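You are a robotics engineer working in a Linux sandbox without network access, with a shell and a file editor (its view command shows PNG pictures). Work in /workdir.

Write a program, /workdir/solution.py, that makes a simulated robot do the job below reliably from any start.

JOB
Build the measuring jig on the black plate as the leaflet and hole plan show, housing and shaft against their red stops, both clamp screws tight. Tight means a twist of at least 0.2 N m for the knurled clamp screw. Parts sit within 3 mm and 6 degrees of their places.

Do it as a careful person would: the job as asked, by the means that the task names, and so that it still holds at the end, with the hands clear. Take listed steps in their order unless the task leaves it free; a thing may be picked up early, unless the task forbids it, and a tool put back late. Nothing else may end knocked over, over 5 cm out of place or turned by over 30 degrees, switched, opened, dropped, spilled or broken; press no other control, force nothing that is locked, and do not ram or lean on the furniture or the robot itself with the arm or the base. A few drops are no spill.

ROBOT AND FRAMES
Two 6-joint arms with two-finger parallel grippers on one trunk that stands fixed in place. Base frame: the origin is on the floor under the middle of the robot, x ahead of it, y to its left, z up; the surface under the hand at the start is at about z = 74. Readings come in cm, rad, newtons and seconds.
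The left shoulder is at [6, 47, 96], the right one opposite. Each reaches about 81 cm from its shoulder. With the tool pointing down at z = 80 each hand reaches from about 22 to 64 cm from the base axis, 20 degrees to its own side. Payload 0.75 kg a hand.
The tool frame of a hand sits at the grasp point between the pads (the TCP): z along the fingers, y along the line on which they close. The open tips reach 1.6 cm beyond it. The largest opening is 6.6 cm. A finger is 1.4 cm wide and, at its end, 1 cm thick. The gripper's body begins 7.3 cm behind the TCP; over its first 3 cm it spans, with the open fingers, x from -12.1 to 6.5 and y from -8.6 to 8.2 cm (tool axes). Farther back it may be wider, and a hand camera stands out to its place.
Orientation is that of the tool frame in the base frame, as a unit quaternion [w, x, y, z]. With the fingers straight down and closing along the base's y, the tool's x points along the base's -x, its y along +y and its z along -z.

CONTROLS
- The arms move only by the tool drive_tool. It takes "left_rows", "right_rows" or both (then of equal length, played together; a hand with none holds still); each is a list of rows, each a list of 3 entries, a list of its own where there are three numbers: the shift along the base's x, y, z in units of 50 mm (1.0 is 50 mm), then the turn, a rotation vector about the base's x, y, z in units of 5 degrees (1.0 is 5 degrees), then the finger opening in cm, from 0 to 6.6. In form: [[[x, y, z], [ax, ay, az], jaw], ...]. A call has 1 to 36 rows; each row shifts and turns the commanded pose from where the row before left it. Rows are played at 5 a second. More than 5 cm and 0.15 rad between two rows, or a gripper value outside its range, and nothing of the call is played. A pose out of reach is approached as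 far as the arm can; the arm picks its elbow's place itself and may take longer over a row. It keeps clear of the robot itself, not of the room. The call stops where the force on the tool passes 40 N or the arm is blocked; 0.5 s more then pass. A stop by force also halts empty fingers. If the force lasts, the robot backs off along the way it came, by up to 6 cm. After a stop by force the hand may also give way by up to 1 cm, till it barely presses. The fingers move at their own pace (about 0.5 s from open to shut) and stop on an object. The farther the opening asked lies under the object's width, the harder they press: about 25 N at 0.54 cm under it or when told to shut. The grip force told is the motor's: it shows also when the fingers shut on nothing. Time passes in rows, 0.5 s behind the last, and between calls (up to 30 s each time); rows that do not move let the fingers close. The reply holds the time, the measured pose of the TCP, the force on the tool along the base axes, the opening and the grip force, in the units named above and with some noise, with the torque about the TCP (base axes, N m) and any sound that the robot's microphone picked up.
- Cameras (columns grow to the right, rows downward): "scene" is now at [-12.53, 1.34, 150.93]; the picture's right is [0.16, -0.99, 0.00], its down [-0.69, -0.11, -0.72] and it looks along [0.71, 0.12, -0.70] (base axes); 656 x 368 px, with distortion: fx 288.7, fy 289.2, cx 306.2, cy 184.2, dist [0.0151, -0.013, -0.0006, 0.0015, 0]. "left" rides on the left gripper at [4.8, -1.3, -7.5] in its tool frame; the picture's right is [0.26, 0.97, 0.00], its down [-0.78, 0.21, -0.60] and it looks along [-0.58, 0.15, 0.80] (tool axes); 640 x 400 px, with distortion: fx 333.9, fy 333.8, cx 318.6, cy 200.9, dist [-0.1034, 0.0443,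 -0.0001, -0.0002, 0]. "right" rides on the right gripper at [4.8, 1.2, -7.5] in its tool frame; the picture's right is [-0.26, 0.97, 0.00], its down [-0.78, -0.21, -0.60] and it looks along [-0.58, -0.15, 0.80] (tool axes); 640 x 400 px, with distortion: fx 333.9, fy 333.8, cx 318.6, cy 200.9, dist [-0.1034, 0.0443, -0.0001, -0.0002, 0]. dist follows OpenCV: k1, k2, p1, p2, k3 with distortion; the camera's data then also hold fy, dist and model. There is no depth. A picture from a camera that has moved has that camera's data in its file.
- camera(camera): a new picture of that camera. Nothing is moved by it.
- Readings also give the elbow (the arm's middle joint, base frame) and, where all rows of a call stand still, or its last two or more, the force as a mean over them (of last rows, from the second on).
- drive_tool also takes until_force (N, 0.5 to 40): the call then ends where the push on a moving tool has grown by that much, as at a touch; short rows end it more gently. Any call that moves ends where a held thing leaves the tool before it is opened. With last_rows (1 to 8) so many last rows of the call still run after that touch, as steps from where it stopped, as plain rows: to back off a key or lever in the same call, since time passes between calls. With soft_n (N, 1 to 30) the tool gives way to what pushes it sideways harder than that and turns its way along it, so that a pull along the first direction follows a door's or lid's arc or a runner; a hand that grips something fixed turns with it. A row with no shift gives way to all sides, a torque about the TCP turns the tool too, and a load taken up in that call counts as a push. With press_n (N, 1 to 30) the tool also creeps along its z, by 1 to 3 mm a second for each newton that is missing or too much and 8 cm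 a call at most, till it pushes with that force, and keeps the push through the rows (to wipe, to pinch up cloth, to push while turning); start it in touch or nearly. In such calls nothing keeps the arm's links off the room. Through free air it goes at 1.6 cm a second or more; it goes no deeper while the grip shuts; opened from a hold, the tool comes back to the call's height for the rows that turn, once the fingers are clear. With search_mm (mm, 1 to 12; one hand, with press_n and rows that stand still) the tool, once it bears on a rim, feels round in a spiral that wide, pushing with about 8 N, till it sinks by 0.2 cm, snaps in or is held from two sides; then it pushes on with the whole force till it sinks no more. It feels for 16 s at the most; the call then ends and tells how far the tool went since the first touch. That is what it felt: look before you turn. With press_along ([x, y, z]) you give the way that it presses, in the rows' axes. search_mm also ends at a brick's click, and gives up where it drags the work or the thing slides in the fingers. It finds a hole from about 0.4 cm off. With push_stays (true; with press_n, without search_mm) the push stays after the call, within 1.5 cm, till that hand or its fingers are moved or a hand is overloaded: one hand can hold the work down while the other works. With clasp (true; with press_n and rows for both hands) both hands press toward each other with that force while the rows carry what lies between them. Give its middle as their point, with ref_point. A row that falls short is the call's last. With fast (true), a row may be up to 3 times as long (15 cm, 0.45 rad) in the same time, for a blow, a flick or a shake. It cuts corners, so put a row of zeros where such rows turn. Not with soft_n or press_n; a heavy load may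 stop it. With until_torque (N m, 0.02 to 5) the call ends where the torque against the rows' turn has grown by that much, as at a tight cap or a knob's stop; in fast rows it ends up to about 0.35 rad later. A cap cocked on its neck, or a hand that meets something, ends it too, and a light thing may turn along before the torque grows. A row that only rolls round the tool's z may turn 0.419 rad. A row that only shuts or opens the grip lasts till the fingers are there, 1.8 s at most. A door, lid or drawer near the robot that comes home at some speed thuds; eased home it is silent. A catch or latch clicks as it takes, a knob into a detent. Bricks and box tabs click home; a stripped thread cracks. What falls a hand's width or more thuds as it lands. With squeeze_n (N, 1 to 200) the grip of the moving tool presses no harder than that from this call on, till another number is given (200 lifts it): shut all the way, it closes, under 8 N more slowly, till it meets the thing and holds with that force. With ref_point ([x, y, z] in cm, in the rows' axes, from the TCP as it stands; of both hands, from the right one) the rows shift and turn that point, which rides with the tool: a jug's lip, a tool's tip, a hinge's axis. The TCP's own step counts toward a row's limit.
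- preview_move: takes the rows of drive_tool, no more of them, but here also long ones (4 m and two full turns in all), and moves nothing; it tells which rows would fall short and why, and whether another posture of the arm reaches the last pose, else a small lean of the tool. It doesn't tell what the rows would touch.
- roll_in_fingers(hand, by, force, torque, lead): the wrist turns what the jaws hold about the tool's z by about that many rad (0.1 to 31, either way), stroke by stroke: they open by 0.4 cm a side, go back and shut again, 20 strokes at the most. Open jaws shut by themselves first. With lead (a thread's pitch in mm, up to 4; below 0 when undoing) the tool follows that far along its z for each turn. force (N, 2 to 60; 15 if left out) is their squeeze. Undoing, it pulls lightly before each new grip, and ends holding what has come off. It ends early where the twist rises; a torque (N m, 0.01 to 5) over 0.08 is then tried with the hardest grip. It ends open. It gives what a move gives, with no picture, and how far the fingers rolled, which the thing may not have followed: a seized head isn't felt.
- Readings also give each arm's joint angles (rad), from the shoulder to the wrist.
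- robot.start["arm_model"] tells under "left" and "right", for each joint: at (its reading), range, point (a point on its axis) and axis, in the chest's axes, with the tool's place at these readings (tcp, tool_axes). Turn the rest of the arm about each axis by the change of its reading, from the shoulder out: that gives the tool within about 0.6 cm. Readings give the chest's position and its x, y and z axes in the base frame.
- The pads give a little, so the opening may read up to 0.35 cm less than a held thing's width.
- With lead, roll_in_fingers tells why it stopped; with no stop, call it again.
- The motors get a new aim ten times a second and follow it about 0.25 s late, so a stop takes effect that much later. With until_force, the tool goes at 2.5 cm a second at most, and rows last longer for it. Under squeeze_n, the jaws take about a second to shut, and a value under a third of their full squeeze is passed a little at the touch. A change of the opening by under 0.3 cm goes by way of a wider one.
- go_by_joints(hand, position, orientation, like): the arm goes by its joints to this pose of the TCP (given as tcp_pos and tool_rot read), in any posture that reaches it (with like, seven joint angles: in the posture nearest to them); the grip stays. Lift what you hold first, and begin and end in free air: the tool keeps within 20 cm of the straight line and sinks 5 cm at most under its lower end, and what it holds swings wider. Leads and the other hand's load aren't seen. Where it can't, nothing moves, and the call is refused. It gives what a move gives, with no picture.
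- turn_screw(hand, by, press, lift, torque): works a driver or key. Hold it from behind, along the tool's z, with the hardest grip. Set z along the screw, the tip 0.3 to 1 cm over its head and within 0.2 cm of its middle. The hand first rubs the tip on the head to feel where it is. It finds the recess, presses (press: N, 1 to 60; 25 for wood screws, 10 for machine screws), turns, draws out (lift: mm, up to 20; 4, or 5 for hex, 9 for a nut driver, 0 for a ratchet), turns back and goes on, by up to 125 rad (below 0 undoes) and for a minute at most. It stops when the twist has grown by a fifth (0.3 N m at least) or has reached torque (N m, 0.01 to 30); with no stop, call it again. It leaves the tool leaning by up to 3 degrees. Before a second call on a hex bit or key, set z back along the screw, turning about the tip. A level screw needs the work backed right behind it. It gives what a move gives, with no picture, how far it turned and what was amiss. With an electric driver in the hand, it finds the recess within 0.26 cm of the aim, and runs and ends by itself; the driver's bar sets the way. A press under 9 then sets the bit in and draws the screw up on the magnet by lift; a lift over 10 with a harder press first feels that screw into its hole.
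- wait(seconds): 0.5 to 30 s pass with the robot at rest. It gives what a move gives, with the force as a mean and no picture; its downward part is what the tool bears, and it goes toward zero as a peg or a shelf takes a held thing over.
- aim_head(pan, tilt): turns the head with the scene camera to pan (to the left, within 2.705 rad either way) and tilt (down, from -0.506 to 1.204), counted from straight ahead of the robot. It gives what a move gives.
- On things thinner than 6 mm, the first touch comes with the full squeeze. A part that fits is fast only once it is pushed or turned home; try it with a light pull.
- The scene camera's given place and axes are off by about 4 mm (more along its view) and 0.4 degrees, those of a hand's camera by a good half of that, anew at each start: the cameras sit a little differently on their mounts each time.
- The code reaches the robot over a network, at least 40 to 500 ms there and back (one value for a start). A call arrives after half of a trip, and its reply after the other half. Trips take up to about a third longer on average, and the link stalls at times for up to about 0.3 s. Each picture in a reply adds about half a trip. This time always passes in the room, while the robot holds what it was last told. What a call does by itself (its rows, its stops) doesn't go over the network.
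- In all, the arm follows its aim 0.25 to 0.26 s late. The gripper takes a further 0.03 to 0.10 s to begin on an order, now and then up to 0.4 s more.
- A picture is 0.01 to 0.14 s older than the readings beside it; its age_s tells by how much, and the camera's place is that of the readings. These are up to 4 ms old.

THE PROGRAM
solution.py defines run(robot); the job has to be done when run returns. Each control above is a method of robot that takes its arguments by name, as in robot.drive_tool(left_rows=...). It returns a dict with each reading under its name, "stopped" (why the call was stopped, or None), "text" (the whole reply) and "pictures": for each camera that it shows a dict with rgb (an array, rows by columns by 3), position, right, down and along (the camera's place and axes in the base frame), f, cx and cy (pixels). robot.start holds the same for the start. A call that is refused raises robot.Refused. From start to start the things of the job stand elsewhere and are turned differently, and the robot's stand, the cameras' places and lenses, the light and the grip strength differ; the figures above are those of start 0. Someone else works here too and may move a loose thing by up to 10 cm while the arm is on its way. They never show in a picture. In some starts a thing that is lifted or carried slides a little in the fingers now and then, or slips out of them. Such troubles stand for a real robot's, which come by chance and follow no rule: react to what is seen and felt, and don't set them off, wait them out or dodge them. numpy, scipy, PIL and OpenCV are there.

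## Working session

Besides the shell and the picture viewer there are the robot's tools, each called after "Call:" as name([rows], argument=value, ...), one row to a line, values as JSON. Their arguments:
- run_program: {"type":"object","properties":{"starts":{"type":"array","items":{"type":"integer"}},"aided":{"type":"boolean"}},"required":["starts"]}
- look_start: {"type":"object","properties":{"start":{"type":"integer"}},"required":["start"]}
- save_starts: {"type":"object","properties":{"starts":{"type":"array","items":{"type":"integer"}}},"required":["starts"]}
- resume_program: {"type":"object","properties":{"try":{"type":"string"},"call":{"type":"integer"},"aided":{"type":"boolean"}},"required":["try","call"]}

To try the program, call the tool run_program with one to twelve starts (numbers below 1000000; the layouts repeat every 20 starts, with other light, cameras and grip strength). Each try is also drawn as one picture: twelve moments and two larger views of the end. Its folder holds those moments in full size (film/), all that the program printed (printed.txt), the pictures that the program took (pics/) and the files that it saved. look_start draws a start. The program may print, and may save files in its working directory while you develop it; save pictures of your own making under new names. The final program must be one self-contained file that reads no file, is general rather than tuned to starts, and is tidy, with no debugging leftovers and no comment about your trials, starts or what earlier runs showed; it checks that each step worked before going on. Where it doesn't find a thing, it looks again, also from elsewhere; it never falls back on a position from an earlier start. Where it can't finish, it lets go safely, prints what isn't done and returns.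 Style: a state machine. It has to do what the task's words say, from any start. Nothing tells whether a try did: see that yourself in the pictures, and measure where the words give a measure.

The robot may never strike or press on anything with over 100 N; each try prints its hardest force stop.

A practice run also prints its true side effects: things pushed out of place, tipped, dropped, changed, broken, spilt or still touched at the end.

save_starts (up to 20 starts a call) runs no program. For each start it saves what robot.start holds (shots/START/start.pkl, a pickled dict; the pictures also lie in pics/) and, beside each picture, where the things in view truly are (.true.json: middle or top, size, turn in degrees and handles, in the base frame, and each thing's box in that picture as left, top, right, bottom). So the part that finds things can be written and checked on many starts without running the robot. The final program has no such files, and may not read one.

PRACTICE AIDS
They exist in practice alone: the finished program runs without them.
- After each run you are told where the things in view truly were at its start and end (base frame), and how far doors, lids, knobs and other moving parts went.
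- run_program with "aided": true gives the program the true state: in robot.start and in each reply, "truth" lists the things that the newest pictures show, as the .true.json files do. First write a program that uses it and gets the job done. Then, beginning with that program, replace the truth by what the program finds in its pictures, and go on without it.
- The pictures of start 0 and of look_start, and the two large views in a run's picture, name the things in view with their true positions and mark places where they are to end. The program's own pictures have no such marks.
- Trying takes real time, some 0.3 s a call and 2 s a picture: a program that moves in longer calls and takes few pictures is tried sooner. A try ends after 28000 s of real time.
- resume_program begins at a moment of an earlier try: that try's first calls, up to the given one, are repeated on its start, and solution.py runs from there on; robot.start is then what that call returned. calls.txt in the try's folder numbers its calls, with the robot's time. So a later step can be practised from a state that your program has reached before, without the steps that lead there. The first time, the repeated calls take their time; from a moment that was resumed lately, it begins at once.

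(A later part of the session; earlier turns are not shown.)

Call:
run_program(starts=[2,3,4,6,7,9,10,12,13,15,17,19], aided=true)

```text
start 2: the program ran to its end; ended at 1480 s after 834 calls; force stops 0; side effects: none; picture: runs/017_start2/film.png
truly, at the start (base frame, cm): blue rest post middle [57.8, 41.9, 75.6], turned -165.0 degrees; blue rest post middle [53.9, 34.2, 75.3], turned -13.0 degrees; blue rest post middle [39.5, 4.8, 75.6], turned -10.0 degrees; red stop pin middle [47.6, 25.0, 77.7], turned -90.0 degrees; red stop pin middle [53.2, 19.6, 77.7], turned -82.0 degrees; red stop pin middle [58.8, 30.4, 77.7], turned -74.0 degrees; red stop pin middle [64.4, 25.0, 77.7], turned -66.0 degrees; green heel post middle [63.2, 37.2, 76.5], turned -120.0 degrees; green heel post middle [43.3, 9.7, 76.5], turned -175.0 degrees; steel vee block middle [42.4, 25.7, 76.1], turned -40.0 degrees; steel vee block middle [66.9, 13.3, 74.7], turned 17.0 degrees; white reference ball middle [49.8, 40.5, 77.3], turned -137.0 degrees; aluminium bearing housing middle [45.6, -29.1, 75.4], turned 22.0 degrees; brass shaft middle [51.0, -51.0, 75.2], turned -97.0 degrees; yellow clamp strap middle [72.4, -47.0, 74.5], turned 103.0 degrees; yellow clamp strap middle [41.5, -16.8, 74.5], turned -41.0 degrees
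truly, at the end (base frame, cm): blue rest post middle [59.0, 1.0, 76.4], turned -110.0 degrees; blue rest post middle [56.0, -2.0, 76.4], turned -30.0 degrees; blue rest post middle [59.0, -5.0, 76.4], turned 14.0 degrees; red stop pin middle [62.0, -17.0, 77.6], turned 52.0 degrees; red stop pin middle [62.0, 1.0, 77.6], turned -28.0 degrees; red stop pin middle [56.0, 4.0, 77.6], turned -53.0 degrees; red stop pin middle [62.0, -5.0, 77.6], turned -111.0 degrees; green heel post middle [50.0, -2.0, 77.3], turned -131.0 degrees; green heel post middle [59.0, -11.0, 77.3], turned -159.0 degrees; steel vee block middle [59.0, -17.0, 76.9], turned 90.0 degrees; steel vee block middle [65.8, 11.9, 74.7], turned 33.0 degrees; white reference ball middle [50.0, 7.0, 78.1], turned 26.0 degrees; aluminium bearing housing middle [45.6, -29.1, 75.4], turned 22.0 degrees; brass shaft middle [51.0, -51.0, 75.2], turned -97.0 degrees; yellow clamp strap middle [69.2, -47.0, 74.5], turned 116.0 degrees; yellow clamp strap middle [41.5, -16.8, 74.5], turned -41.0 degrees
Setback: a move would leave the reach of the arm
Setback: a move would leave the reach of the arm
Setback: the left arm was stopped: out of reach
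Setback: a move would leave the reach of the arm
Setback: the rest post is not well seated at C4
Setback: the rest post is not where it was
Setback: a move would leave the reach of the arm
Setback: the left arm was stopped: out of reach
Setback: the left arm was stopped: out of reach
Setback: the left arm was stopped: out of reach
Setback: the left arm was stopped: out of reach
Setback: no way to bring a vee block to D9
Setback: no way to bring a vee block to D9
Setback: no way to bring a vee block to D9
Setback: no way to bring a vee block to D9
Setback: no way to bring a vee block to D9
Not done: vee block at D9; shaft at the vees; housing at the rests; strap at B6; strap at D4; clamp screw at B6; clamp screw at D4

start 3: the program ran to its end; ended at 2044 s after 1158 calls; force stops 0; side effects: none; picture: runs/017_start3/film.png
truly, at the start (base frame, cm): blue rest post middle [40.8, 19.2, 74.9], turned -68.0 degrees; blue rest post middle [61.4, 22.9, 75.6], turned 103.0 degrees; blue rest post middle [43.4, 17.8, 75.6], turned 47.0 degrees; red stop pin middle [32.6, 30.0, 77.7], turned -90.0 degrees; red stop pin middle [38.2, 24.6, 77.7], turned -82.0 degrees; red stop pin middle [43.8, 35.4, 77.7], turned -74.0 degrees; red stop pin middle [49.4, 30.0, 77.7], turned -66.0 degrees; green heel post middle [26.7, 10.1, 76.5], turned -14.0 degrees; green heel post middle [56.2, 43.7, 76.5], turned -92.0 degrees; steel vee block middle [53.3, 15.3, 76.1], turned -57.0 degrees; steel vee block middle [56.7, 8.9, 76.1], turned -43.0 degrees; white reference ball middle [24.2, 4.6, 77.3], turned 77.0 degrees; aluminium bearing housing middle [36.5, -25.2, 75.4], turned -87.0 degrees; brass shaft middle [37.2, -42.7, 75.3], turned -164.0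 degrees; yellow clamp strap middle [25.0, -17.8, 74.5], turned -77.0 degrees; yellow clamp strap middle [60.7, -3.5, 74.5], turned -62.0 degrees
truly, at the end (base frame, cm): blue rest post middle [41.0, 3.0, 76.4], turned 51.0 degrees; red stop pin middle [47.1, 6.0, 77.6], turned 177.0 degrees; red stop pin middle [47.0, 0.0, 77.6], turned 150.0 degrees; red stop pin middle [47.0, -12.0, 77.6], turned 90.0 degrees; red stop pin middle [41.0, 9.0, 77.6], turned 121.0 degrees; green heel post middle [44.0, -6.0, 77.3], turned -27.0 degrees; green heel post middle [35.0, 3.0, 77.3], turned -146.0 degrees; steel vee block middle [44.0, -12.0, 76.9], turned 90.0 degrees; steel vee block middle [38.0, -12.0, 76.9], turned -90.0 degrees; white reference ball middle [35.0, 12.0, 78.1], turned -95.0 degrees; aluminium bearing housing middle [43.2, 3.0, 79.4], turned -90.0 degrees; brass shaft middle [41.4, -12.0, 79.0], turned 90.0 degrees; yellow clamp strap middle [43.9, -3.0, 79.7], turned -90.0 degrees; yellow clamp strap middle [38.0, 3.0, 79.7], turned 179.0 degrees; knurled clamp screw middle [44.0, -3.0, 78.8], turned 24.0 degrees; knurled clamp screw middle [38.0, 3.0, 78.8], turned -45.0 degrees
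Setback: the right arm was stopped: out of reach
Setback: the right arm was stopped: out of reach
Setback: the strap is not where it was
Setback: the fingers have no proper hold of the strap
Setback: the stroke round the screw was cut short
Setback: the right arm was stopped: stopped in row 2 (right hand): the held thing left the tool; the commanded pose is now the measured one
Setback: the stroke round the screw was cut short
The jig is built.

start 4: the program ran to its end; ended at 1633 s after 917 calls; force stops 0; side effects: none; picture: runs/017_start4/film.png
truly, at the start (base frame, cm): blue rest post middle [24.6, 6.2, 75.6], turned -41.0 degrees; blue rest post middle [27.6, 50.9, 75.6], turned -138.0 degrees; blue rest post middle [21.5, 10.0, 75.6], turned 177.0 degrees; red stop pin middle [32.6, 40.0, 77.7], turned -90.0 degrees; red stop pin middle [38.2, 34.6, 77.7], turned -82.0 degrees; red stop pin middle [43.8, 45.4, 77.7], turned -74.0 degrees; red stop pin middle [49.4, 40.0, 77.7], turned -66.0 degrees; green heel post middle [35.9, 30.1, 76.5], turned 107.0 degrees; green heel post middle [64.9, 49.5, 76.5], turned 155.0 degrees; steel vee block middle [41.4, 26.7, 76.1], turned 145.0 degrees; steel vee block middle [53.9, 27.5, 76.1], turned 44.0 degrees; white reference ball middle [56.3, 36.4, 77.3], turned 109.0 degrees; aluminium bearing housing middle [33.1, -16.9, 75.4], turned -94.0 degrees; brass shaft middle [43.7, -33.6, 75.2], turned 38.0 degrees; yellow clamp strap middle [54.5, 1.3, 74.5], turned -50.0 degrees; yellow clamp strap middle [51.4, -30.6, 74.5], turned -87.0 degrees
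truly, at the end (base frame, cm): red stop pin middle [41.0, 19.1, 77.6], turned 169.0 degrees; red stop pin middle [47.1, 10.0, 77.6], turned 103.0 degrees; red stop pin middle [47.0, 16.0, 77.6], turned 34.0 degrees; red stop pin middle [47.0, -2.0, 77.6], turned 77.0 degrees; green heel post middle [44.0, 4.0, 77.3], turned -79.0 degrees; green heel post middle [35.0, 13.0, 77.3], turned 146.0 degrees; steel vee block middle [44.0, -2.0, 76.9], turned -90.0 degrees; steel vee block middle [38.0, -2.0, 76.9], turned -90.0 degrees; white reference ball middle [35.0, 22.0, 78.1], turned -28.0 degrees; aluminium bearing housing middle [43.1, 13.1, 79.4], turned -90.0 degrees; brass shaft middle [41.4, -2.0, 79.0], turned 90.0 degrees; yellow clamp strap middle [38.0, 13.0, 79.7], turned -180.0 degrees; yellow clamp strap middle [44.0, 7.0, 79.7], turned -91.0 degrees; knurled clamp screw middle [44.0, 7.0, 78.8], turned -43.0 degrees; knurled clamp screw middle [38.0, 13.0, 78.8], turned -76.0 degrees
The jig is built.

start 6: the program ran to its end; ended at 2244 s after 1389 calls; force stops 0; side effects: none; picture: runs/017_start6/film.png
truly, at the start (base frame, cm): blue rest post middle [36.7, 11.0, 75.6], turned 32.0 degrees; blue rest post middle [39.2, 18.8, 75.6], turned -16.0 degrees; blue rest post middle [39.7, 41.5, 75.6], turned -60.0 degrees; red stop pin middle [42.6, 30.0, 77.7], turned -90.0 degrees; red stop pin middle [48.2, 24.6, 77.7], turned -82.0 degrees; red stop pin middle [53.8, 35.4, 77.7], turned -74.0 degrees; red stop pin middle [59.4, 30.0, 77.7], turned -66.0 degrees; green heel post middle [67.0, 33.5, 76.5], turned 44.0 degrees; green heel post middle [57.0, 12.0, 77.3], turned -119.0 degrees; steel vee block middle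 [35.0, 19.5, 76.1], turned -167.0 degrees; steel vee block middle [57.0, 43.0, 76.1], turned 126.0 degrees; white reference ball middle [54.4, 19.3, 74.9], turned 112.0 degrees; aluminium bearing housing middle [38.4, -26.3, 75.4], turned 143.0 degrees; brass shaft middle [50.3, -36.2, 75.5], turned -9.0 degrees; yellow clamp strap middle [57.9, -48.7, 74.5], turned 71.0 degrees; yellow clamp strap middle [64.8, -7.0, 74.5], turned 138.0 degrees
truly, at the end (base frame, cm): blue rest post middle [51.0, 3.0, 76.4], turned -12.0 degrees; red stop pin middle [57.0, 6.0, 77.6], turned 104.0 degrees; red stop pin middle [57.1, -12.0, 77.6], turned 93.0 degrees; red stop pin middle [57.0, 0.0, 77.6], turned 161.0 degrees; red stop pin middle [51.0, 9.0, 77.6], turned -101.0 degrees; green heel post middle [54.0, -6.0, 77.3], turned -24.0 degrees; green heel post middle [45.0, 3.0, 77.3], turned -112.0 degrees; steel vee block middle [54.0, -12.0, 76.9], turned -90.0 degrees; steel vee block middle [48.0, -12.0, 76.9], turned 90.0 degrees; white reference ball middle [45.0, 12.0, 78.1], turned -124.0 degrees; aluminium bearing housing middle [53.1, 3.0, 79.4], turned -90.0 degrees; brass shaft middle [51.5, -12.0, 79.0], turned 90.0 degrees; yellow clamp strap middle [48.0, 3.0, 79.7], turned 179.0 degrees; yellow clamp strap middle [53.9, -3.0, 79.7], turned -90.0 degrees; knurled clamp screw middle [48.0, 3.0, 78.8], turned 52.0 degrees; knurled clamp screw middle [54.0, -3.0, 78.8], turned -22.0 degrees
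Setback: the housing is not well seated at the rests
The stop pin has to be put right.
The stop pin has to be put right.
The jig is built.

start 7: the program ran to its end; ended at 2606 s after 1234 calls; force stops 0; side effects: none; picture: runs/017_start7/film.png
truly, at the start (base frame, cm): blue rest post middle [53.6, 25.6, 74.9], turned 175.0 degrees; blue rest post middle [61.2, 12.2, 75.6], turned 6.0 degrees; blue rest post middle [29.1, 33.7, 75.6], turned 55.0 degrees; red stop pin middle [37.6, 35.0, 77.7], turned -90.0 degrees; red stop pin middle [43.2, 29.6, 77.7], turned -82.0 degrees; red stop pin middle [48.8, 40.4, 77.7], turned -74.0 degrees; red stop pin middle [54.4, 35.0, 77.7], turned -66.0 degrees; green heel post middle [29.5, 40.2, 76.5], turned -117.0 degrees; green heel post middle [29.2, 23.1, 76.5], turned -158.0 degrees; steel vee block middle [64.6, 20.7, 76.1], turned -63.0 degrees; steel vee block middle [59.9, 38.9, 74.7], turned -83.0 degrees; white reference ball middle [60.7, 2.1, 77.3], turned -71.0 degrees; aluminium bearing housing middle [33.9, -30.2, 75.4], turned -80.0 degrees; brass shaft middle [42.2, -45.1, 75.2], turned 172.0 degrees; yellow clamp strap middle [34.2, -15.2, 74.5], turned 46.0 degrees; yellow clamp strap middle [63.5, -7.0, 74.5], turned 56.0 degrees
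truly, at the end (base frame, cm): blue rest post middle [46.0, 8.0, 76.4], turned 2.0 degrees; red stop pin middle [52.0, 5.0, 77.6], turned 112.0 degrees; red stop pin middle [52.0, -7.0, 77.6], turned 124.0 degrees; red stop pin middle [46.0, 14.1, 77.6], turned -8.0 degrees; green heel post middle [40.0, 8.0, 77.3], turned 168.0 degrees; green heel post middle [49.0, -1.0, 77.3], turned -43.0 degrees; steel vee block middle [49.0, -7.0, 76.9], turned -90.0 degrees; steel vee block middle [43.0, -7.0, 76.9], turned -90.0 degrees; white reference ball middle [40.0, 17.0, 78.1], turned -168.0 degrees; aluminium bearing housing middle [48.2, 8.1, 79.4], turned -91.0 degrees; brass shaft middle [46.5, -7.0, 79.0], turned -90.0 degrees; yellow clamp strap middle [48.9, 2.0, 79.7], turned -90.0 degrees; yellow clamp strap middle [43.0, 8.1, 79.7], turned 179.0 degrees; knurled clamp screw middle [43.0, 8.0, 78.8], turned -62.0 degrees; knurled clamp screw middle [49.0, 2.0, 78.8], turned -7.0 degrees
Setback: not found: clamp screw
Setback: the strap is not where it was
The jig is built.

start 9: the program ran to its end; ended at 2587 s after 1303 calls; force stops 1, the hardest at 40 N; side effects: none; picture: runs/017_start9/film.png
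truly, at the start (base frame, cm): blue rest post middle [69.3, 47.5, 75.6], turned -122.0 degrees; blue rest post middle [63.6, 43.5, 75.6], turned -128.0 degrees; blue rest post middle [48.1, 49.7, 75.6], turned -89.0 degrees; red stop pin middle [37.6, 35.0, 77.7], turned -90.0 degrees; red stop pin middle [43.2, 29.6, 77.7], turned -82.0 degrees; red stop pin middle [48.8, 40.4, 77.7], turned -74.0 degrees; red stop pin middle [54.4, 35.0, 77.7], turned -66.0 degrees; green heel post middle [61.5, 16.0, 76.5], turned -91.0 degrees; green heel post middle [34.9, 46.1, 76.5], turned -71.0 degrees; steel vee block middle [65.0, 31.1, 76.1], turned -17.0 degrees; steel vee block middle [31.3, 41.7, 76.1], turned -120.0 degrees; white reference ball middle [55.7, 49.1, 77.3], turned 135.0 degrees; aluminium bearing housing middle [39.6, -24.6, 75.4], turned -16.0 degrees; brass shaft middle [47.0, -34.1, 75.6], turned -90.0 degrees; yellow clamp strap middle [37.5, -41.4, 74.5], turned -59.0 degrees; yellow clamp strap middle [65.6, -26.1, 74.5], turned -10.0 degrees
truly, at the end (base frame, cm): blue rest post middle [46.0, 8.0, 76.4], turned -144.0 degrees; red stop pin middle [46.0, 14.1, 77.6], turned -149.0 degrees; red stop pin middle [52.1, -7.0, 77.6], turned 88.0 degrees; red stop pin middle [52.0, 5.0, 77.6], turned 43.0 degrees; red stop pin middle [52.0, 11.0, 77.6], turned -70.0 degrees; green heel post middle [40.0, 8.0, 77.3], turned 147.0 degrees; green heel post middle [49.0, -1.0, 77.3], turned 9.0 degrees; steel vee block middle [43.0, -7.0, 76.9], turned -90.0 degrees; steel vee block middle [49.0, -7.0, 76.9], turned -90.0 degrees; white reference ball middle [40.0, 17.0, 78.1], turned -45.0 degrees; aluminium bearing housing middle [48.1, 8.1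, 79.4], turned -91.0 degrees; brass shaft middle [46.4, -7.0, 79.0], turned 90.0 degrees; yellow clamp strap middle [48.9, 2.0, 79.7], turned -90.0 degrees; yellow clamp strap middle [43.0, 8.0, 79.7], turned 179.0 degrees; knurled clamp screw middle [43.0, 8.0, 78.8], turned 38.0 degrees; knurled clamp screw middle [49.0, 2.0, 78.8], turned -27.0 degrees
Setback: the shaft is not where it was
Setback: the housing is not well seated at the rests
Setback: the stroke round the screw was cut short
The jig is built.

start 10: the program ran to its end; ended at 2991 s after 1507 calls; force stops 0; side effects: none; picture: runs/017_start10/film.png
truly, at the start (base frame, cm): blue rest post middle [39.3, 2.9, 75.6], turned 46.0 degrees; blue rest post middle [43.2, 3.5, 75.6], turned 103.0 degrees; blue rest post middle [38.4, 16.9, 75.6], turned -147.0 degrees; red stop pin middle [47.6, 30.0, 77.7], turned -90.0 degrees; red stop pin middle [53.2, 24.6, 77.7], turned -82.0 degrees; red stop pin middle [58.8, 35.4, 77.7], turned -74.0 degrees; red stop pin middle [64.4, 30.0, 77.7], turned -66.0 degrees; green heel post middle [46.6, -6.3, 76.5], turned -159.0 degrees; green heel post middle [41.8, 12.2, 76.5], turned -101.0 degrees; steel vee block middle [68.7, 12.4, 76.1], turned -98.0 degrees; steel vee block middle [68.2, 28.5, 76.1], turned 33.0 degrees; white reference ball middle [52.4, 20.0, 74.9], turned -89.0 degrees; aluminium bearing housing middle [45.5, -29.9, 75.4], turned 43.0 degrees; brass shaft middle [63.1, -50.5, 75.2], turned -74.0 degrees; yellow clamp strap middle [42.3, -12.5, 74.5], turned 88.0 degrees; yellow clamp strap middle [43.8, -43.7, 74.5], turned 40.0 degrees
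truly, at the end (base frame, cm): red stop pin middle [62.0, 6.0, 77.6], turned 127.0 degrees; red stop pin middle [62.0, 0.0, 77.6], turned 150.0 degrees; red stop pin middle [56.0, 9.1, 77.6], turned 171.0 degrees; red stop pin middle [62.0, -12.0, 77.6], turned -60.0 degrees; green heel post middle [59.0, -6.0, 77.3], turned -79.0 degrees; green heel post middle [50.0, 3.0, 77.3], turned 145.0 degrees; steel vee block middle [53.0, -12.0, 76.9], turned -90.0 degrees; steel vee block middle [59.0, -12.0, 76.9], turned -90.0 degrees; white reference ball middle [50.0, 12.0, 78.1], turned 40.0 degrees; aluminium bearing housing middle [58.1, 3.1, 79.4], turned -90.0 degrees; brass shaft middle [56.5, -12.0, 79.0], turned -90.0 degrees; yellow clamp strap middle [53.0, 2.9, 79.7], turned 178.0 degrees; yellow clamp strap middle [58.9, -3.0, 79.7], turned -88.0 degrees; knurled clamp screw middle [59.0, -3.0, 78.8], turned -24.0 degrees; knurled clamp screw middle [71.1, -27.4, 74.9], turned 0.0 degrees
Setback: the rest post is not where it was
Setback: the reference ball is not where it was
Setback: the shaft is not well seated at the vees
The housing has to be put right.
Setback: no way to bring a clamp screw to D4
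Setback: no way to bring a clamp screw to D4
Setback: no way to bring a clamp screw to D4
Setback: no way to bring a clamp screw to D4
Setback: no way to bring a clamp screw to D4
Setback: no way to bring a clamp screw to D4
Setback: no way to bring a clamp screw to D4
Setback: no way to bring a clamp screw to D4
Setback: no way to bring a clamp screw to D4
Setback: no way to bring a clamp screw to D4
Not done: clamp screw at D4

start 12: the program ran to its end; ended at 626 s after 251 calls; force stops 0; side effects: none; picture: runs/017_start12/film.png
truly, at the start (base frame, cm): blue rest post middle [55.7, 24.8, 75.6], turned 150.0 degrees; blue rest post middle [66.8, 15.0, 75.6], turned 59.0 degrees; blue rest post middle [57.6, 10.8, 74.9], turned 94.0 degrees; red stop pin middle [37.6, 35.0, 77.7], turned -90.0 degrees; red stop pin middle [43.2, 29.6, 77.7], turned -82.0 degrees; red stop pin middle [48.8, 40.4, 77.7], turned -74.0 degrees; red stop pin middle [54.4, 35.0, 77.7], turned -66.0 degrees; green heel post middle [32.0, 0.8, 76.5], turned 88.0 degrees; green heel post middle [35.1, 22.1, 76.5], turned 42.0 degrees; steel vee block middle [42.9, 24.0, 74.9], turned 14.0 degrees; steel vee block middle [59.8, 6.5, 76.1], turned 15.0 degrees; white reference ball middle [60.0, 24.7, 77.3], turned 122.0 degrees; aluminium bearing housing middle [33.5, -31.1, 75.4], turned 115.0 degrees; brass shaft middle [45.5, -42.4, 75.2], turned -68.0 degrees; yellow clamp strap middle [58.4, -34.6, 74.5], turned 7.0 degrees; yellow clamp strap middle [64.4, -21.1, 74.5], turned -112.0 degrees
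truly, at the end (base frame, cm): blue rest post middle [49.0, 11.0, 76.4], turned 113.0 degrees; blue rest post middle [68.5, 6.9, 74.9], turned 12.0 degrees; blue rest post middle [49.0, 5.0, 76.4], turned -70.0 degrees; red stop pin middle [37.6, 35.0, 77.7], turned -90.0 degrees; red stop pin middle [43.2, 29.6, 77.7], turned -82.0 degrees; red stop pin middle [48.8, 40.4, 77.7], turned -74.0 degrees; red stop pin middle [54.4, 35.0, 77.7], turned -66.0 degrees; green heel post middle [32.0, 0.8, 76.5], turned 88.0 degrees; green heel post middle [35.1, 22.1, 76.5], turned 42.0 degrees; steel vee block middle [42.9, 24.0, 74.9], turned 14.0 degrees; steel vee block middle [59.8, 6.5, 76.1], turned 15.0 degrees; white reference ball middle [60.0, 24.7, 77.3], turned 122.0 degrees; aluminium bearing housing middle [33.5, -31.1, 75.4], turned 115.0 degrees; brass shaft middle [45.5, -42.4, 75.2], turned -68.0 degrees; yellow clamp strap middle [58.4, -34.6, 74.5], turned 7.0 degrees; yellow clamp strap middle [64.4, -21.1, 74.5], turned -112.0 degrees
Setback: the rest post is not where it was
Setback: no way to bring a rest post to C4
Setback: no way to bring a rest post to C4
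Setback: no way to bring a rest post to C4
Setback: no way to bring a rest post to C4
Setback: no way to bring a rest post to C4
Setback: no way to bring a rest post to C4
Setback: no way to bring a rest post to C4
Setback: no way to bring a rest post to C4
Setback: no way to bring a rest post to C4
Setback: no way to bring a rest post to C4
Not done: rest post at C4; stop pin at A3; stop pin at A5; stop pin at A9; stop pin at C2; heel post at B7; heel post at E4; reference ball at E1; vee block at B9; vee block at D9; shaft at the vees; housing at the rests; strap at B6; strap at D4; clamp screw at B6; clamp screw at D4

start 13: the program ran to its end; ended at 2368 s after 1229 calls; force stops 0; side effects: none; picture: runs/017_start13/film.png
truly, at the start (base frame, cm): blue rest post middle [53.7, 27.7, 75.6], turned -43.0 degrees; blue rest post middle [59.3, 15.5, 75.6], turned -93.0 degrees; blue rest post middle [27.0, 44.6, 75.6], turned -140.0 degrees; red stop pin middle [32.6, 40.0, 77.7], turned -90.0 degrees; red stop pin middle [38.2, 34.6, 77.7], turned -82.0 degrees; red stop pin middle [43.8, 45.4, 77.7], turned -74.0 degrees; red stop pin middle [49.4, 40.0, 77.7], turned -66.0 degrees; green heel post middle [28.5, 16.2, 76.5], turned 45.0 degrees; green heel post middle [61.8, 33.8, 76.5], turned 6.0 degrees; steel vee block middle [24.1, 30.5, 76.1], turned -47.0 degrees; steel vee block middle [29.4, 24.4, 76.1], turned -141.0 degrees; white reference ball middle [29.6, 32.0, 77.3], turned -48.0 degrees; aluminium bearing housing middle [36.6, -16.2, 75.4], turned -159.0 degrees; brass shaft middle [52.3, -27.5, 75.2], turned -164.0 degrees; yellow clamp strap middle [40.3, -37.8, 74.5], turned 121.0 degrees; yellow clamp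 strap middle [59.2, -7.3, 74.5], turned 101.0 degrees
truly, at the end (base frame, cm): red stop pin middle [41.0, 19.2, 77.6], turned 169.0 degrees; red stop pin middle [47.0, 16.0, 77.6], turned 120.0 degrees; red stop pin middle [47.1, 10.0, 77.6], turned 158.0 degrees; green heel post middle [35.0, 13.0, 77.3], turned 38.0 degrees; green heel post middle [44.0, 4.0, 77.3], turned -34.0 degrees; steel vee block middle [44.0, -2.0, 76.9], turned 90.0 degrees; steel vee block middle [38.0, -2.0, 76.9], turned -90.0 degrees; white reference ball middle [35.0, 22.0, 78.1], turned -175.0 degrees; aluminium bearing housing middle [43.1, 13.2, 79.4], turned -90.0 degrees; brass shaft middle [41.5, -2.0, 79.0], turned -90.0 degrees; yellow clamp strap middle [43.9, 7.0, 79.7], turned -90.0 degrees; yellow clamp strap middle [38.0, 13.0, 79.7], turned 179.0 degrees; knurled clamp screw middle [38.0, 13.0, 78.8], turned -86.0 degrees; knurled clamp screw middle [44.0, 7.0, 78.8], turned -84.0 degrees
Setback: the housing is not well seated at the rests
The stop pin has to be put right.
Setback: the clamp screw is not where it was
Setback: the stroke round the screw was cut short
Not done: the stop pin at C2 is out of place

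start 15: the program ran to its end; ended at 2889 s after 1403 calls; force stops 1, the hardest at 54 N; side effects: none; picture: runs/017_start15/film.png
truly, at the start (base frame, cm): blue rest post middle [32.9, 24.9, 75.6], turned 112.0 degrees; blue rest post middle [27.7, 14.0, 75.6], turned -23.0 degrees; blue rest post middle [32.0, 2.6, 75.6], turned -1.0 degrees; red stop pin middle [37.6, 35.0, 77.7], turned -90.0 degrees; red stop pin middle [43.2, 29.6, 77.7], turned -82.0 degrees; red stop pin middle [48.8, 40.4, 77.7], turned -74.0 degrees; red stop pin middle [54.4, 35.0, 77.7], turned -66.0 degrees; green heel post middle [28.7, 17.8, 76.5], turned -77.0 degrees; green heel post middle [61.3, 32.9, 76.5], turned -118.0 degrees; steel vee block middle [31.2, 47.0, 76.1], turned -85.0 degrees; steel vee block middle [46.1, 49.3, 76.1], turned 103.0 degrees; white reference ball middle [29.9, 51.6, 77.3], turned -138.0 degrees; aluminium bearing housing middle [36.3, -20.4, 75.4], turned 32.0 degrees; brass shaft middle [47.4, -39.2, 75.2], turned -13.0 degrees; yellow clamp strap middle [48.3, -25.2, 74.5], turned -7.0 degrees; yellow clamp strap middle [64.0, -34.0, 74.5], turned 5.0 degrees
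truly, at the end (base frame, cm): red stop pin middle [52.0, -7.0, 77.6], turned 73.0 degrees; red stop pin middle [52.0, 5.0, 77.6], turned 39.0 degrees; red stop pin middle [46.0, 14.0, 77.6], turned 90.0 degrees; red stop pin middle [52.0, 11.0, 77.6], turned 51.0 degrees; green heel post middle [40.0, 8.0, 77.3], turned 68.0 degrees; green heel post middle [49.0, -1.0, 77.3], turned -122.0 degrees; steel vee block middle [43.0, -7.0, 76.9], turned 90.0 degrees; steel vee block middle [49.0, -7.0, 76.9], turned 90.0 degrees; white reference ball middle [40.0, 17.0, 78.1], turned 96.0 degrees; aluminium bearing housing middle [48.1, 8.0, 79.4], turned -90.0 degrees; brass shaft middle [46.4, -7.0, 79.0], turned 90.0 degrees; yellow clamp strap middle [48.9, 2.0, 79.7], turned -90.0 degrees; yellow clamp strap middle [43.0, 8.0, 79.7], turned 179.0 degrees; knurled clamp screw middle [43.0, 8.0, 78.8], turned -91.0 degrees; knurled clamp screw middle [49.0, 2.0, 78.8], turned -37.0 degrees
Setback: the shaft is not well seated at the vees
Setback: the housing has slid too far in the fingers
Setback: the housing is not well seated at the rests
The stop pin has to be put right.
Setback: the clamp screw is not where it was
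Setback: the stroke round the screw was cut short
The jig is built.

start 17: the program ran to its end; ended at 2014 s after 1095 calls; force stops 0; side effects: none; picture: runs/017_start17/film.png
truly, at the start (base frame, cm): blue rest post middle [42.4, 54.8, 75.6], turned 54.0 degrees; blue rest post middle [59.3, 13.2, 75.6], turned 179.0 degrees; blue rest post middle [25.3, 15.0, 75.6], turned -171.0 degrees; red stop pin middle [32.6, 40.0, 77.7], turned -90.0 degrees; red stop pin middle [38.2, 34.6, 77.7], turned -82.0 degrees; red stop pin middle [43.8, 45.4, 77.7], turned -74.0 degrees; red stop pin middle [49.4, 40.0, 77.7], turned -66.0 degrees; green heel post middle [26.5, 28.8, 76.5], turned -26.0 degrees; green heel post middle [55.2, 7.5, 76.5], turned -174.0 degrees; steel vee block middle [36.2, 53.9, 76.1], turned 97.0 degrees; steel vee block middle [26.1, 54.5, 76.1], turned 117.0 degrees; white reference ball middle [25.0, 46.3, 77.3], turned 95.0 degrees; aluminium bearing housing middle [29.0, -17.5, 75.4], turned -63.0 degrees; brass shaft middle [38.1, -39.6, 75.2], turned -104.0 degrees; yellow clamp strap middle [63.1, -6.6, 74.5], turned -105.0 degrees; yellow clamp strap middle [45.1, -19.6, 74.5], turned 82.0 degrees
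truly, at the end (base frame, cm): red stop pin middle [47.0, -2.0, 77.6], turned 49.0 degrees; red stop pin middle [47.0, 16.0, 77.6], turned 78.0 degrees; red stop pin middle [41.0, 19.1, 77.6], turned 151.0 degrees; red stop pin middle [47.1, 10.0, 77.6], turned 30.0 degrees; green heel post middle [44.0, 4.0, 77.3], turned 124.0 degrees; green heel post middle [35.0, 13.0, 77.3], turned 9.0 degrees; steel vee block middle [38.0, -2.0, 76.9], turned 90.0 degrees; steel vee block middle [44.0, -2.0, 76.9], turned -90.0 degrees; white reference ball middle [35.0, 22.0, 78.1], turned 14.0 degrees; aluminium bearing housing middle [43.1, 13.1, 79.4], turned -90.0 degrees; brass shaft middle [41.4, -2.0, 79.0], turned 90.0 degrees; yellow clamp strap middle [38.0, 13.0, 79.7], turned 179.0 degrees; yellow clamp strap middle [44.0, 7.0, 79.7], turned -91.0 degrees; knurled clamp screw middle [44.0, 7.0, 78.8], turned -26.0 degrees; knurled clamp screw middle [38.0, 13.0, 78.8], turned 34.0 degrees; leaflet middle [63.4, 42.5, 87.3], turned -95.0 degrees
Setback: the rest post is not where it was
Setback: the shaft is not well seated at the vees
The jig is built.

start 19: the program ran to its end; ended at 2097 s after 1246 calls; force stops 0; side effects: none; picture: runs/017_start19/film.png
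truly, at the start (base frame, cm): blue rest post middle [37.6, 4.8, 75.6], turned 115.0 degrees; blue rest post middle [48.9, 43.6, 75.6], turned -165.0 degrees; blue rest post middle [34.8, 24.7, 75.6], turned -155.0 degrees; red stop pin middle [42.6, 30.0, 77.7], turned -90.0 degrees; red stop pin middle [48.2, 24.6, 77.7], turned -82.0 degrees; red stop pin middle [53.8, 35.4, 77.7], turned -74.0 degrees; red stop pin middle [59.4, 30.0, 77.7], turned -66.0 degrees; green heel post middle [66.8, 21.4, 76.5], turned -165.0 degrees; green heel post middle [38.6, 40.3, 76.5], turned 16.0 degrees; steel vee block middle [66.5, 43.0, 76.1], turned 98.0 degrees; steel vee block middle [33.8, 15.1, 76.1], turned -70.0 degrees; white reference ball middle [66.9, 8.0, 77.3], turned 25.0 degrees; aluminium bearing housing middle [39.7, -29.4, 75.4], turned 90.0 degrees; brass shaft middle [55.6, -45.0, 75.2], turned -135.0 degrees; yellow clamp strap middle [64.4, -8.9, 74.5], turned -26.0 degrees; yellow clamp strap middle [51.0, -29.6, 74.5], turned 148.0 degrees
truly, at the end (base frame, cm): blue rest post middle [51.0, 3.0, 76.4], turned 84.0 degrees; red stop pin middle [57.0, 6.0, 77.6], turned 91.0 degrees; red stop pin middle [57.0, 0.0, 77.6], turned 158.0 degrees; red stop pin middle [57.1, -12.0, 77.6], turned 67.0 degrees; red stop pin middle [51.0, 9.0, 77.6], turned -34.0 degrees; green heel post middle [45.0, 3.0, 77.3], turned -141.0 degrees; green heel post middle [54.0, -6.0, 77.3], turned 93.0 degrees; steel vee block middle [48.0, -12.0, 76.9], turned 91.0 degrees; steel vee block middle [54.0, -12.0, 76.9], turned -90.0 degrees; white reference ball middle [45.0, 12.0, 78.1], turned -46.0 degrees; aluminium bearing housing middle [53.1, 3.0, 79.4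], turned -90.0 degrees; brass shaft middle [51.5, -12.0, 79.0], turned -90.0 degrees; yellow clamp strap middle [53.9, -3.0, 79.7], turned -89.0 degrees; yellow clamp strap middle [48.0, 3.0, 79.7], turned 179.0 degrees; knurled clamp screw middle [54.0, -3.0, 78.8], turned 102.0 degrees; knurled clamp screw middle [48.0, 3.0, 78.8], turned 135.0 degrees
The jig is built.
```

```bash
cd /workdir; for s in 2 3 4 6 7 9 10 12 13 15 17 19; do echo $s $(tail -1 runs/017_start$s/log.txt) $(stat -c %y runs/017_start$s/st/start | cut -c12-19) $(stat -c %y runs/017_start$s/log.txt | cut -c12-19); done; cat lg.sh sb.sh; grep -E "^\[|SETBACK|!!" runs/017_start2/log.txt | grep -v "^\[choose" | cut -c1-170 | sed 's/ pic [0-9]* sim/ sim/; s/ real [0-9]* cpu [0-9]*//'
```

```text
2 END 834 141 1480.0 1564.250658750534 75.631601856 16:37:09 17:00:33
3 END 1158 184 2044.0 2390.2245802879333 72.451972471 16:37:41 17:14:52
4 END 917 147 1633.0 1902.4878840446472 45.618848332 16:36:56 17:06:14
6 END 1389 210 2243.7 2617.8484275341034 67.430826905 16:36:44 17:17:41
7 END 1234 200 2606.2 2835.307419538498 68.264771494 16:38:29 17:21:47
9 END 1303 210 2587.1 2895.106613636017 54.799002177 16:37:57 17:23:17
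10 END 1507 233 2990.8 3220.3460381031036 233.279434784 16:37:29 17:28:11
12 END 251 61 626.3 714.6739065647125 117.017600034 16:36:55 16:45:57
13 END 1229 209 2367.7 2647.7062187194824 69.265694314 16:37:56 17:19:07
15 END 1403 232 2888.4 3363.205192565918 61.754116928 16:37:00 17:30:06
17 END 1095 180 2014.3 2272.9671971797943 55.278820941 16:37:41 17:12:50
19 END 1246 174 2097.1 2612.2095415592194 58.546019925 16:36:33 17:17:35
#!/bin/bash
# lg.sh run_start fromcall nlines
awk -v c="call $2 " 'index($0,c){f=1} f' /workdir/runs/$1/log.txt | grep -v 'mean force' | sed -E 's/ +/ /g; s/\[ /[/g; s/ \]/]/g; s/edge want/e/' | head -${3:-60} | cut -c1-${4:-170}
#!/bin/bash
# sb.sh run_start pattern before after
grep -vE '^    edge|along|inspect |^\[(choose|recover)' /workdir/runs/$1/log.txt | sed -E 's/ +/ /g; s/\[ /[/g; s/ \]/]/g; s/ real [0-9]+ cpu [0-9]+//' | cut -c1-200 | grep -B${3:-8} -A${4:-4} -m${5:-1} -E "$2"
[prepare] call 0 sim 0 
[survey] call 39 sim 74 
[sweep] call 74 sim 148 strap [ 16.53 -42.12  -1.51] [-5.52  0.94  0.  ]
[search] call 83 sim 176 
[sweep] call 90 sim 190 vee block [10.97 18.28 -1.3 ] [-2.29  1.22  0.  ]
SETBACK a move would leave the reach of the arm
[recover] call 93 sim 204 
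[sweep] call 93 sim 204 vee block [10.97 18.28 -1.3 ] [-2.29  1.22  0.  ]
SETBACK a move would leave the reach of the arm
[recover] call 94 sim 207 
[sweep] call 94 sim 207 vee block [10.97 18.28 -1.3 ] [-2.59  0.25  0.  ]
   !! 97 None {'left hand out of reach, approached as far as the arm can': 'row 4 (row 4: joint 2 at its end (1 is at the shoulder); short by 0.6 cm and 0.0 rad)'}
SETBACK the left arm was stopped: out of reach
[recover] call 97 sim 214 
[sweep] call 97 sim 214 vee block [10.97 18.28 -1.3 ] [-2.29  1.22  0.  ]
SETBACK a move would leave the reach of the arm
[recover] call 100 sim 221 
[fetch] call 100 sim 221 rest post [ 1.81 46.94 -0.37] > B3 left cost 3.1 lean 33c w1.8
[put] call 114 sim 240 lean 34c
[fetch] call 133 sim 267 rest post [-16.52   9.82  -0.39] > B5 right cost 2.4 lean 33c w1.8
[put] call 148 sim 291 lean 34c
[fetch] call 167 sim 317 rest post [-2.05 40.34 -1.02] > C4 left cost 5.2 lean 24c w1.8
[put] call 186 sim 344 lean 45d
SETBACK the rest post is not well seated at C4
[recover] call 201 sim 369 
[inspect] call 201 sim 369 
[fetch] call 212 sim 398 rest post [0.23 3.1  0.48] > C4 right cost 2.7 lean 34c w1.8
SETBACK the rest post is not where it was
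[recover] call 216 sim 406 
[search] call 216 sim 406 
[inspect] call 223 sim 421 
[fetch] call 233 sim 444 rest post [-2.45  6.97  1.6 ] > the mat right cost 15.3 lean 45d w1.8
[put] call 247 sim 469 lean 45c
[fetch] call 260 sim 489 rest post [ -3.99 -30.85  -1.21] > C4 right cost 5.7 lean 34d w1.8
[put] call 274 sim 509 lean 56c
[fetch] call 296 sim 542 stop pin [-2.79 24.65  1.75] > A3 left cost 4.5 lean 45d w1.2
[put] call 312 sim 566 lean 45d
[fetch] call 346 sim 612 stop pin [ 8.45 30.01  1.74] > E2 left cost 9.5 lean 22c w1.2
[put] call 359 sim 633 lean 23c
[fetch] call 379 sim 661 stop pin [-5.95  8.96  1.6 ] > A5 right cost 3.7 lean 40d w1.2
[put] call 393 sim 687 lean 39d
[fetch] call 411 sim 711 stop pin [-8.38 30.06  1.78] > E3 left cost 7.6 lean 22c w1.2
[put] call 428 sim 742 lean 23c
[fetch] call 450 sim 775 stop pin [-6.05  6.07  1.68] > A9 right cost 1.7 lean 34d w1.2
[put] call 465 sim 801 lean 34d
[fetch] call 488 sim 842 stop pin [ 2.87 35.41  1.69] > C2 left cost 1.7 lean 23c w1.2
[put] call 502 sim 864 lean 23c
[fetch] call 522 sim 891 heel post [-12.69  14.73   0.53] > B7 right cost 2.2 lean 35c w1.6
[put] call 537 sim 916 lean 34c
[fetch] call 555 sim 941 heel post [ 7.2  42.22  0.52] > E4 left cost 1.6 lean 22c w1.6
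[put] call 570 sim 963 lean 23c
[fetch] call 587 sim 988 reference ball [-6.13 45.49  1.34] > E1 left cost 2.1 lean 34d w1.8
[put] call 602 sim 1010 lean 34d
[fetch] call 640 sim 1064 vee block [-13.6   30.74   0.14] > E3 left cost 9.2 lean 22d w1.4
[put] call 655 sim 1086 lean 23d
[fetch] call 673 sim 1114 vee block [-6.02  5.94  0.9 ] > B9 right cost 3.0 lean 20c w2.8
[put] call 693 sim 1145 lean 23c
[sweep] call 710 sim 1168 vee block [10.97 18.28 -1.3 ] [-2.29  1.22  0.  ]
SETBACK a move would leave the reach of the arm
[recover] call 714 sim 1182 
[inspect] call 714 sim 1182 
[sweep] call 724 sim 1210 vee block [10.97 18.28 -1.3 ] [-2.59  0.25  0.  ]
   !! 732 None {'left hand out of reach, approached as far as the arm can': 'row 3 (row 3: joint 2 at its end (1 is at the shoulder); short by 0.5 cm and 0.017 rad)'}
SETBACK the left arm was stopped: out of reach
[recover] call 732 sim 1233 
[inspect] call 732 sim 1233 
[sweep] call 744 sim 1262 vee block [10.97 18.28 -1.3 ] [-3.92 -1.19  0.  ]
[search] call 752 sim 1286 
[sweep] call 759 sim 1301 vee block [ 9.78 16.9  -1.31] [-1.4   2.19  0.  ]
   !! 763 None {'left hand out of reach, approached as far as the arm can': 'row 3 (row 3: joint 2 at its end (1 is at the shoulder); short by 0.6 cm and 0.0 rad)'}
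SETBACK the left arm was stopped: out of reach
[recover] call 763 sim 1313 
[inspect] call 763 sim 1313 
[sweep] call 775 sim 1338 vee block [ 9.78 16.9  -1.31] [-0.45  2.56  0.  ]
   !! 780 None {'left hand out of reach, approached as far as the arm can': 'row 3 (row 3: joint 2 at its end (1 is at the shoulder); short by 0.6 cm and 0.0 rad)'}
SETBACK the left arm was stopped: out of reach
[recover] call 780 sim 1354 
[inspect] call 780 sim 1354 
[sweep] call 792 sim 1379 vee block [ 9.78 16.9  -1.31] [-1.4   2.19  0.  ]
   !! 796 None {'left hand out of reach, approached as far as the arm can': 'row 6 (row 6: joint 2 at its end (1 is at the shoulder); short by 0.7 cm and 0.0 rad)'}
SETBACK the left arm was stopped: out of reach
[recover] call 796 sim 1394 
[inspect] call 796 sim 1394 
SETBACK no way to bring a vee block to D9
[recover] call 808 sim 1414 
[search] call 808 sim 1414 
SETBACK no way to bring a vee block to D9
[recover] call 815 sim 1430 
[search] call 815 sim 1430 
SETBACK no way to bring a vee block to D9
[recover] call 821 sim 1442 
[search] call 821 sim 1442 
SETBACK no way to bring a vee block to D9
[recover] call 827 sim 1459 
[search] call 827 sim 1459 
SETBACK no way to bring a vee block to D9
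[recover] call 833 sim 1475 
[give_up] call 833 sim 1475 
[withdraw] call 833 sim 1475 
[report] call 834 sim 1480 
```

```bash
cd /workdir; cat > st.sh <<'E'
#!/bin/bash
# states and setbacks
grep -E "^\[|SETBACK|!!|^search" runs/$1/log.txt | grep -vE "^\[(choose|recover)" | cut -c1-230 | sed -E 's/ pic ([0-9]*) sim [0-9]*/ p\1/; s/ real [0-9]* cpu [0-9]*//; s/ +/ /g; s/\[ /[/g; s/ \]/]/g'
E
chmod +x st.sh; ./st.sh 017_start12 | head -30; ./sb.sh 017_start12 "SETBACK" 14 3; ./sb.sh 017_start2 "not well seated" 14 22
```

```text
[prepare] call 0 p0 
[survey] call 39 p11 
search 0 20 [] []
[fetch] call 75 p22 rest post [9.69 19.81 -0.45] > B3 left cost 0.4 lean 1d w1.8
[put] call 88 p25 lean 0c
[fetch] call 105 p27 rest post [20.81 10.08 -0.43] > B5 left cost 2.6 lean 33c w1.8
SETBACK the rest post is not where it was
[search] call 109 p28 
search 0 2 [] []
[inspect] call 116 p30 
[fetch] call 125 p33 rest post [11.6 5.82 -1.12] > the mat left cost 11.8 lean 22d w1.8
[put] call 142 p36 lean 23d
[fetch] call 157 p38 rest post [-13.63 10.89 -1.18] > B5 left cost 4.3 lean 45c w1.8
[put] call 170 p41 lean 45d
SETBACK no way to bring a rest post to C4
[search] call 190 p43 
search 0 2 [] []
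SETBACK no way to bring a rest post to C4
[search] call 198 p45 
search 0 2 [] []
SETBACK no way to bring a rest post to C4
[search] call 205 p47 
search 0 2 [] []
SETBACK no way to bring a rest post to C4
[search] call 212 p49 
search 0 2 [] []
SETBACK no way to bring a rest post to C4
[search] call 220 p51 
search 0 2 [] []
SETBACK no way to bring a rest post to C4
 locate ['0.83', '0.87', '0.88'] [0.14 0.1 0.28 0. 0.01 0.] [9.66 19.82 -0.81]
 locate ['0.86', '0.90', '0.90'] [0.04 0.08 0.2 0.01 0.01 0.] [9.67 19.83 -0.79]
 grip [-0.76 0. -0.48 0. 0.06 0.] 1.64 1.8
 truth [9.7 19.8 -0.4] yaw 150.0 tilt 0 est-true [-0.34 0.26 0.12]
[put] call 88 pic 25 sim 199 lean 0c
 trim 17 [0.24 -0.28 -0.13 0.01 0.02 -0.03]
 in hand 0.90 0.90 10.8 [-0.07 0.48 0.02 0.02 0.09 -0.] 1.64
 pressed 0.02 [0.11 -1.5 0.15 0.29 0.36 -0.02]
 trim 20 [-0.2 -0.48 0.48 0.05 -0. -0.03]
 confirm 0.87 12.0 [0.06 0.01 0.09 0.15 -0.08 -0.] []
 truth [3. 6. 0.4] yaw 113.0 tilt 0 est-true [0.05 0. 0.09]
[fetch] call 105 pic 27 sim 224 rest post [20.81 10.08 -0.43] > B5 left cost 2.6 lean 33c w1.8
 locate ['0.12', '0.16', '0.17'] [6.13 -8.42 0.66 -0.15 -0.3 -0.] [21.42 9.23 -0.76]
 locate ['0.12', '0.13', '0.16', '0.13', '0.16', '0.23'] [19.45 -10.07 1.02 -0.15 -0.29 0.] [22.76 9.07 -0.72]
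SETBACK the rest post is not where it was
 truth [22.5 1.9 -1.1] yaw 12.0 tilt 90 est-true [-16.87 81.76 6.74]
[search] call 109 pic 28 sim 235 
search 0 2 [] []
 truth [3. 0. 0.4] yaw 14.0 tilt 0 est-true [-0.02 -0.06 0.09]
[fetch] call 167 pic 34 sim 317 rest post [-2.05 40.34 -1.02] > C4 left cost 5.2 lean 24c w1.8
 locate ['0.75'] [-0.33 0.11 0.12 0.22 0.48 1.27] [-2.07 40.72 -1.15]
 locate ['0.81', '0.33'] [-0.14 0.03 -0.17 0.6 -0.01 -0.01] [-2.08 40.72 -1.17]
 locate ['0.84'] [-0.05 0.26 -0.04 0.67 -0.02 -0.03] [-2.09 40.75 -1.17]
 grip [0.49 0. 0.57 0. -0.65 0.] 1.67 1.8
 truth [-2.1 39.2 -0.7] yaw -13.0 tilt 109 est-true [0.06 11.74 -3.39]
[put] call 186 pic 37 sim 344 lean 45d
 trim 23 [0.06 -0.23 0.21 0.03 -0.05 0.]
 in hand 0.79 0.79 10.4 [-0.29 0.88 -0.32 -0.04 -0.93 0.03] 1.67
 pressed -0.01 [1.6 -0.56 -0.14 0.27 0.22 0.22]
 trim 27 [-0.21 0.2 -0. 0.02 0.03 -0.]
 confirm 0.78 12.0 [0.28 0.33 4.01 -0.87 0.7 0.] []
 locate ['0.79', '0.84', '0.83'] [0.86 1.61 0.65 -0.44 -0.45 0.] [0.23 3.1 0.08]
SETBACK the rest post is not well seated at C4
 truth [0.2 3.1 1.6] yaw 45.0 tilt 180 est-true [0.26 0. -11.17]
[inspect] call 201 pic 39 sim 369 
 trim 29 [-0.04 -0.16 -0.22 -0.03 -0.04 0.1]
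 trim 35 [0.17 0.23 -0.33 0.03 -0.06 -0.01]
 trim 32 [0.64 -0.15 0.03 0.01 0.06 0.09]
[fetch] call 212 pic 42 sim 398 rest post [0.23 3.1 0.48] > C4 right cost 2.7 lean 34c w1.8
 locate ['0.21', '0.25', '0.25'] [0.22 -0.07 -0.23 -0. -0.01 0.] [0.25 3.09 0.06]
 locate ['0.20', '0.15', '0.20', '0.13', '0.25', '0.25'] [0.12 -0.12 -0.12 -0. -0.01 0.] [0.24 3.09 0.07]
SETBACK the rest post is not where it was
 truth [3. 6. 0.4] yaw -110.0 tilt 0 est-true [-27.74 -29. 0.83]
[search] call 216 pic 43 sim 406 
search 0 2 [] []
[inspect] call 223 pic 45 sim 421 
 trim 31 [-0.08 0.23 -0.35 -0.03 0.05 -0.01]
 trim 27 [-0.37 -0.71 0.65 -0.08 -0.09 0.1]
 trim 31 [1.31 1.09 0.22 0.24 0.08 -0.07]
[fetch] call 233 pic 48 sim 444 rest post [-2.45 6.97 1.6] > the mat right cost 15.3 lean 45d w1.8
 locate ['0.79', '0.83', '0.84'] [-1.22 -0.13 0.78 -0.71 -0.49 0.] [-2.57 6.96 2.08]
 locate ['0.84', '0.88', '0.87'] [-0.05 -0.1 0.35 0. -0. 0.] [-2.58 6.95 2.11]
 locate ['0.83', '0.87', '0.87'] [-0.11 -0.11 0.02 0. -0.01 0.] [-2.59 6.94 2.11]
 grip [1.24 -0. 1.12 -0. -0.45 -0.] 1.63 1.8
 truth [-2.4 7. 1.6] yaw 50.0 tilt 180 est-true [-1.87 -0.65 1.13]
```

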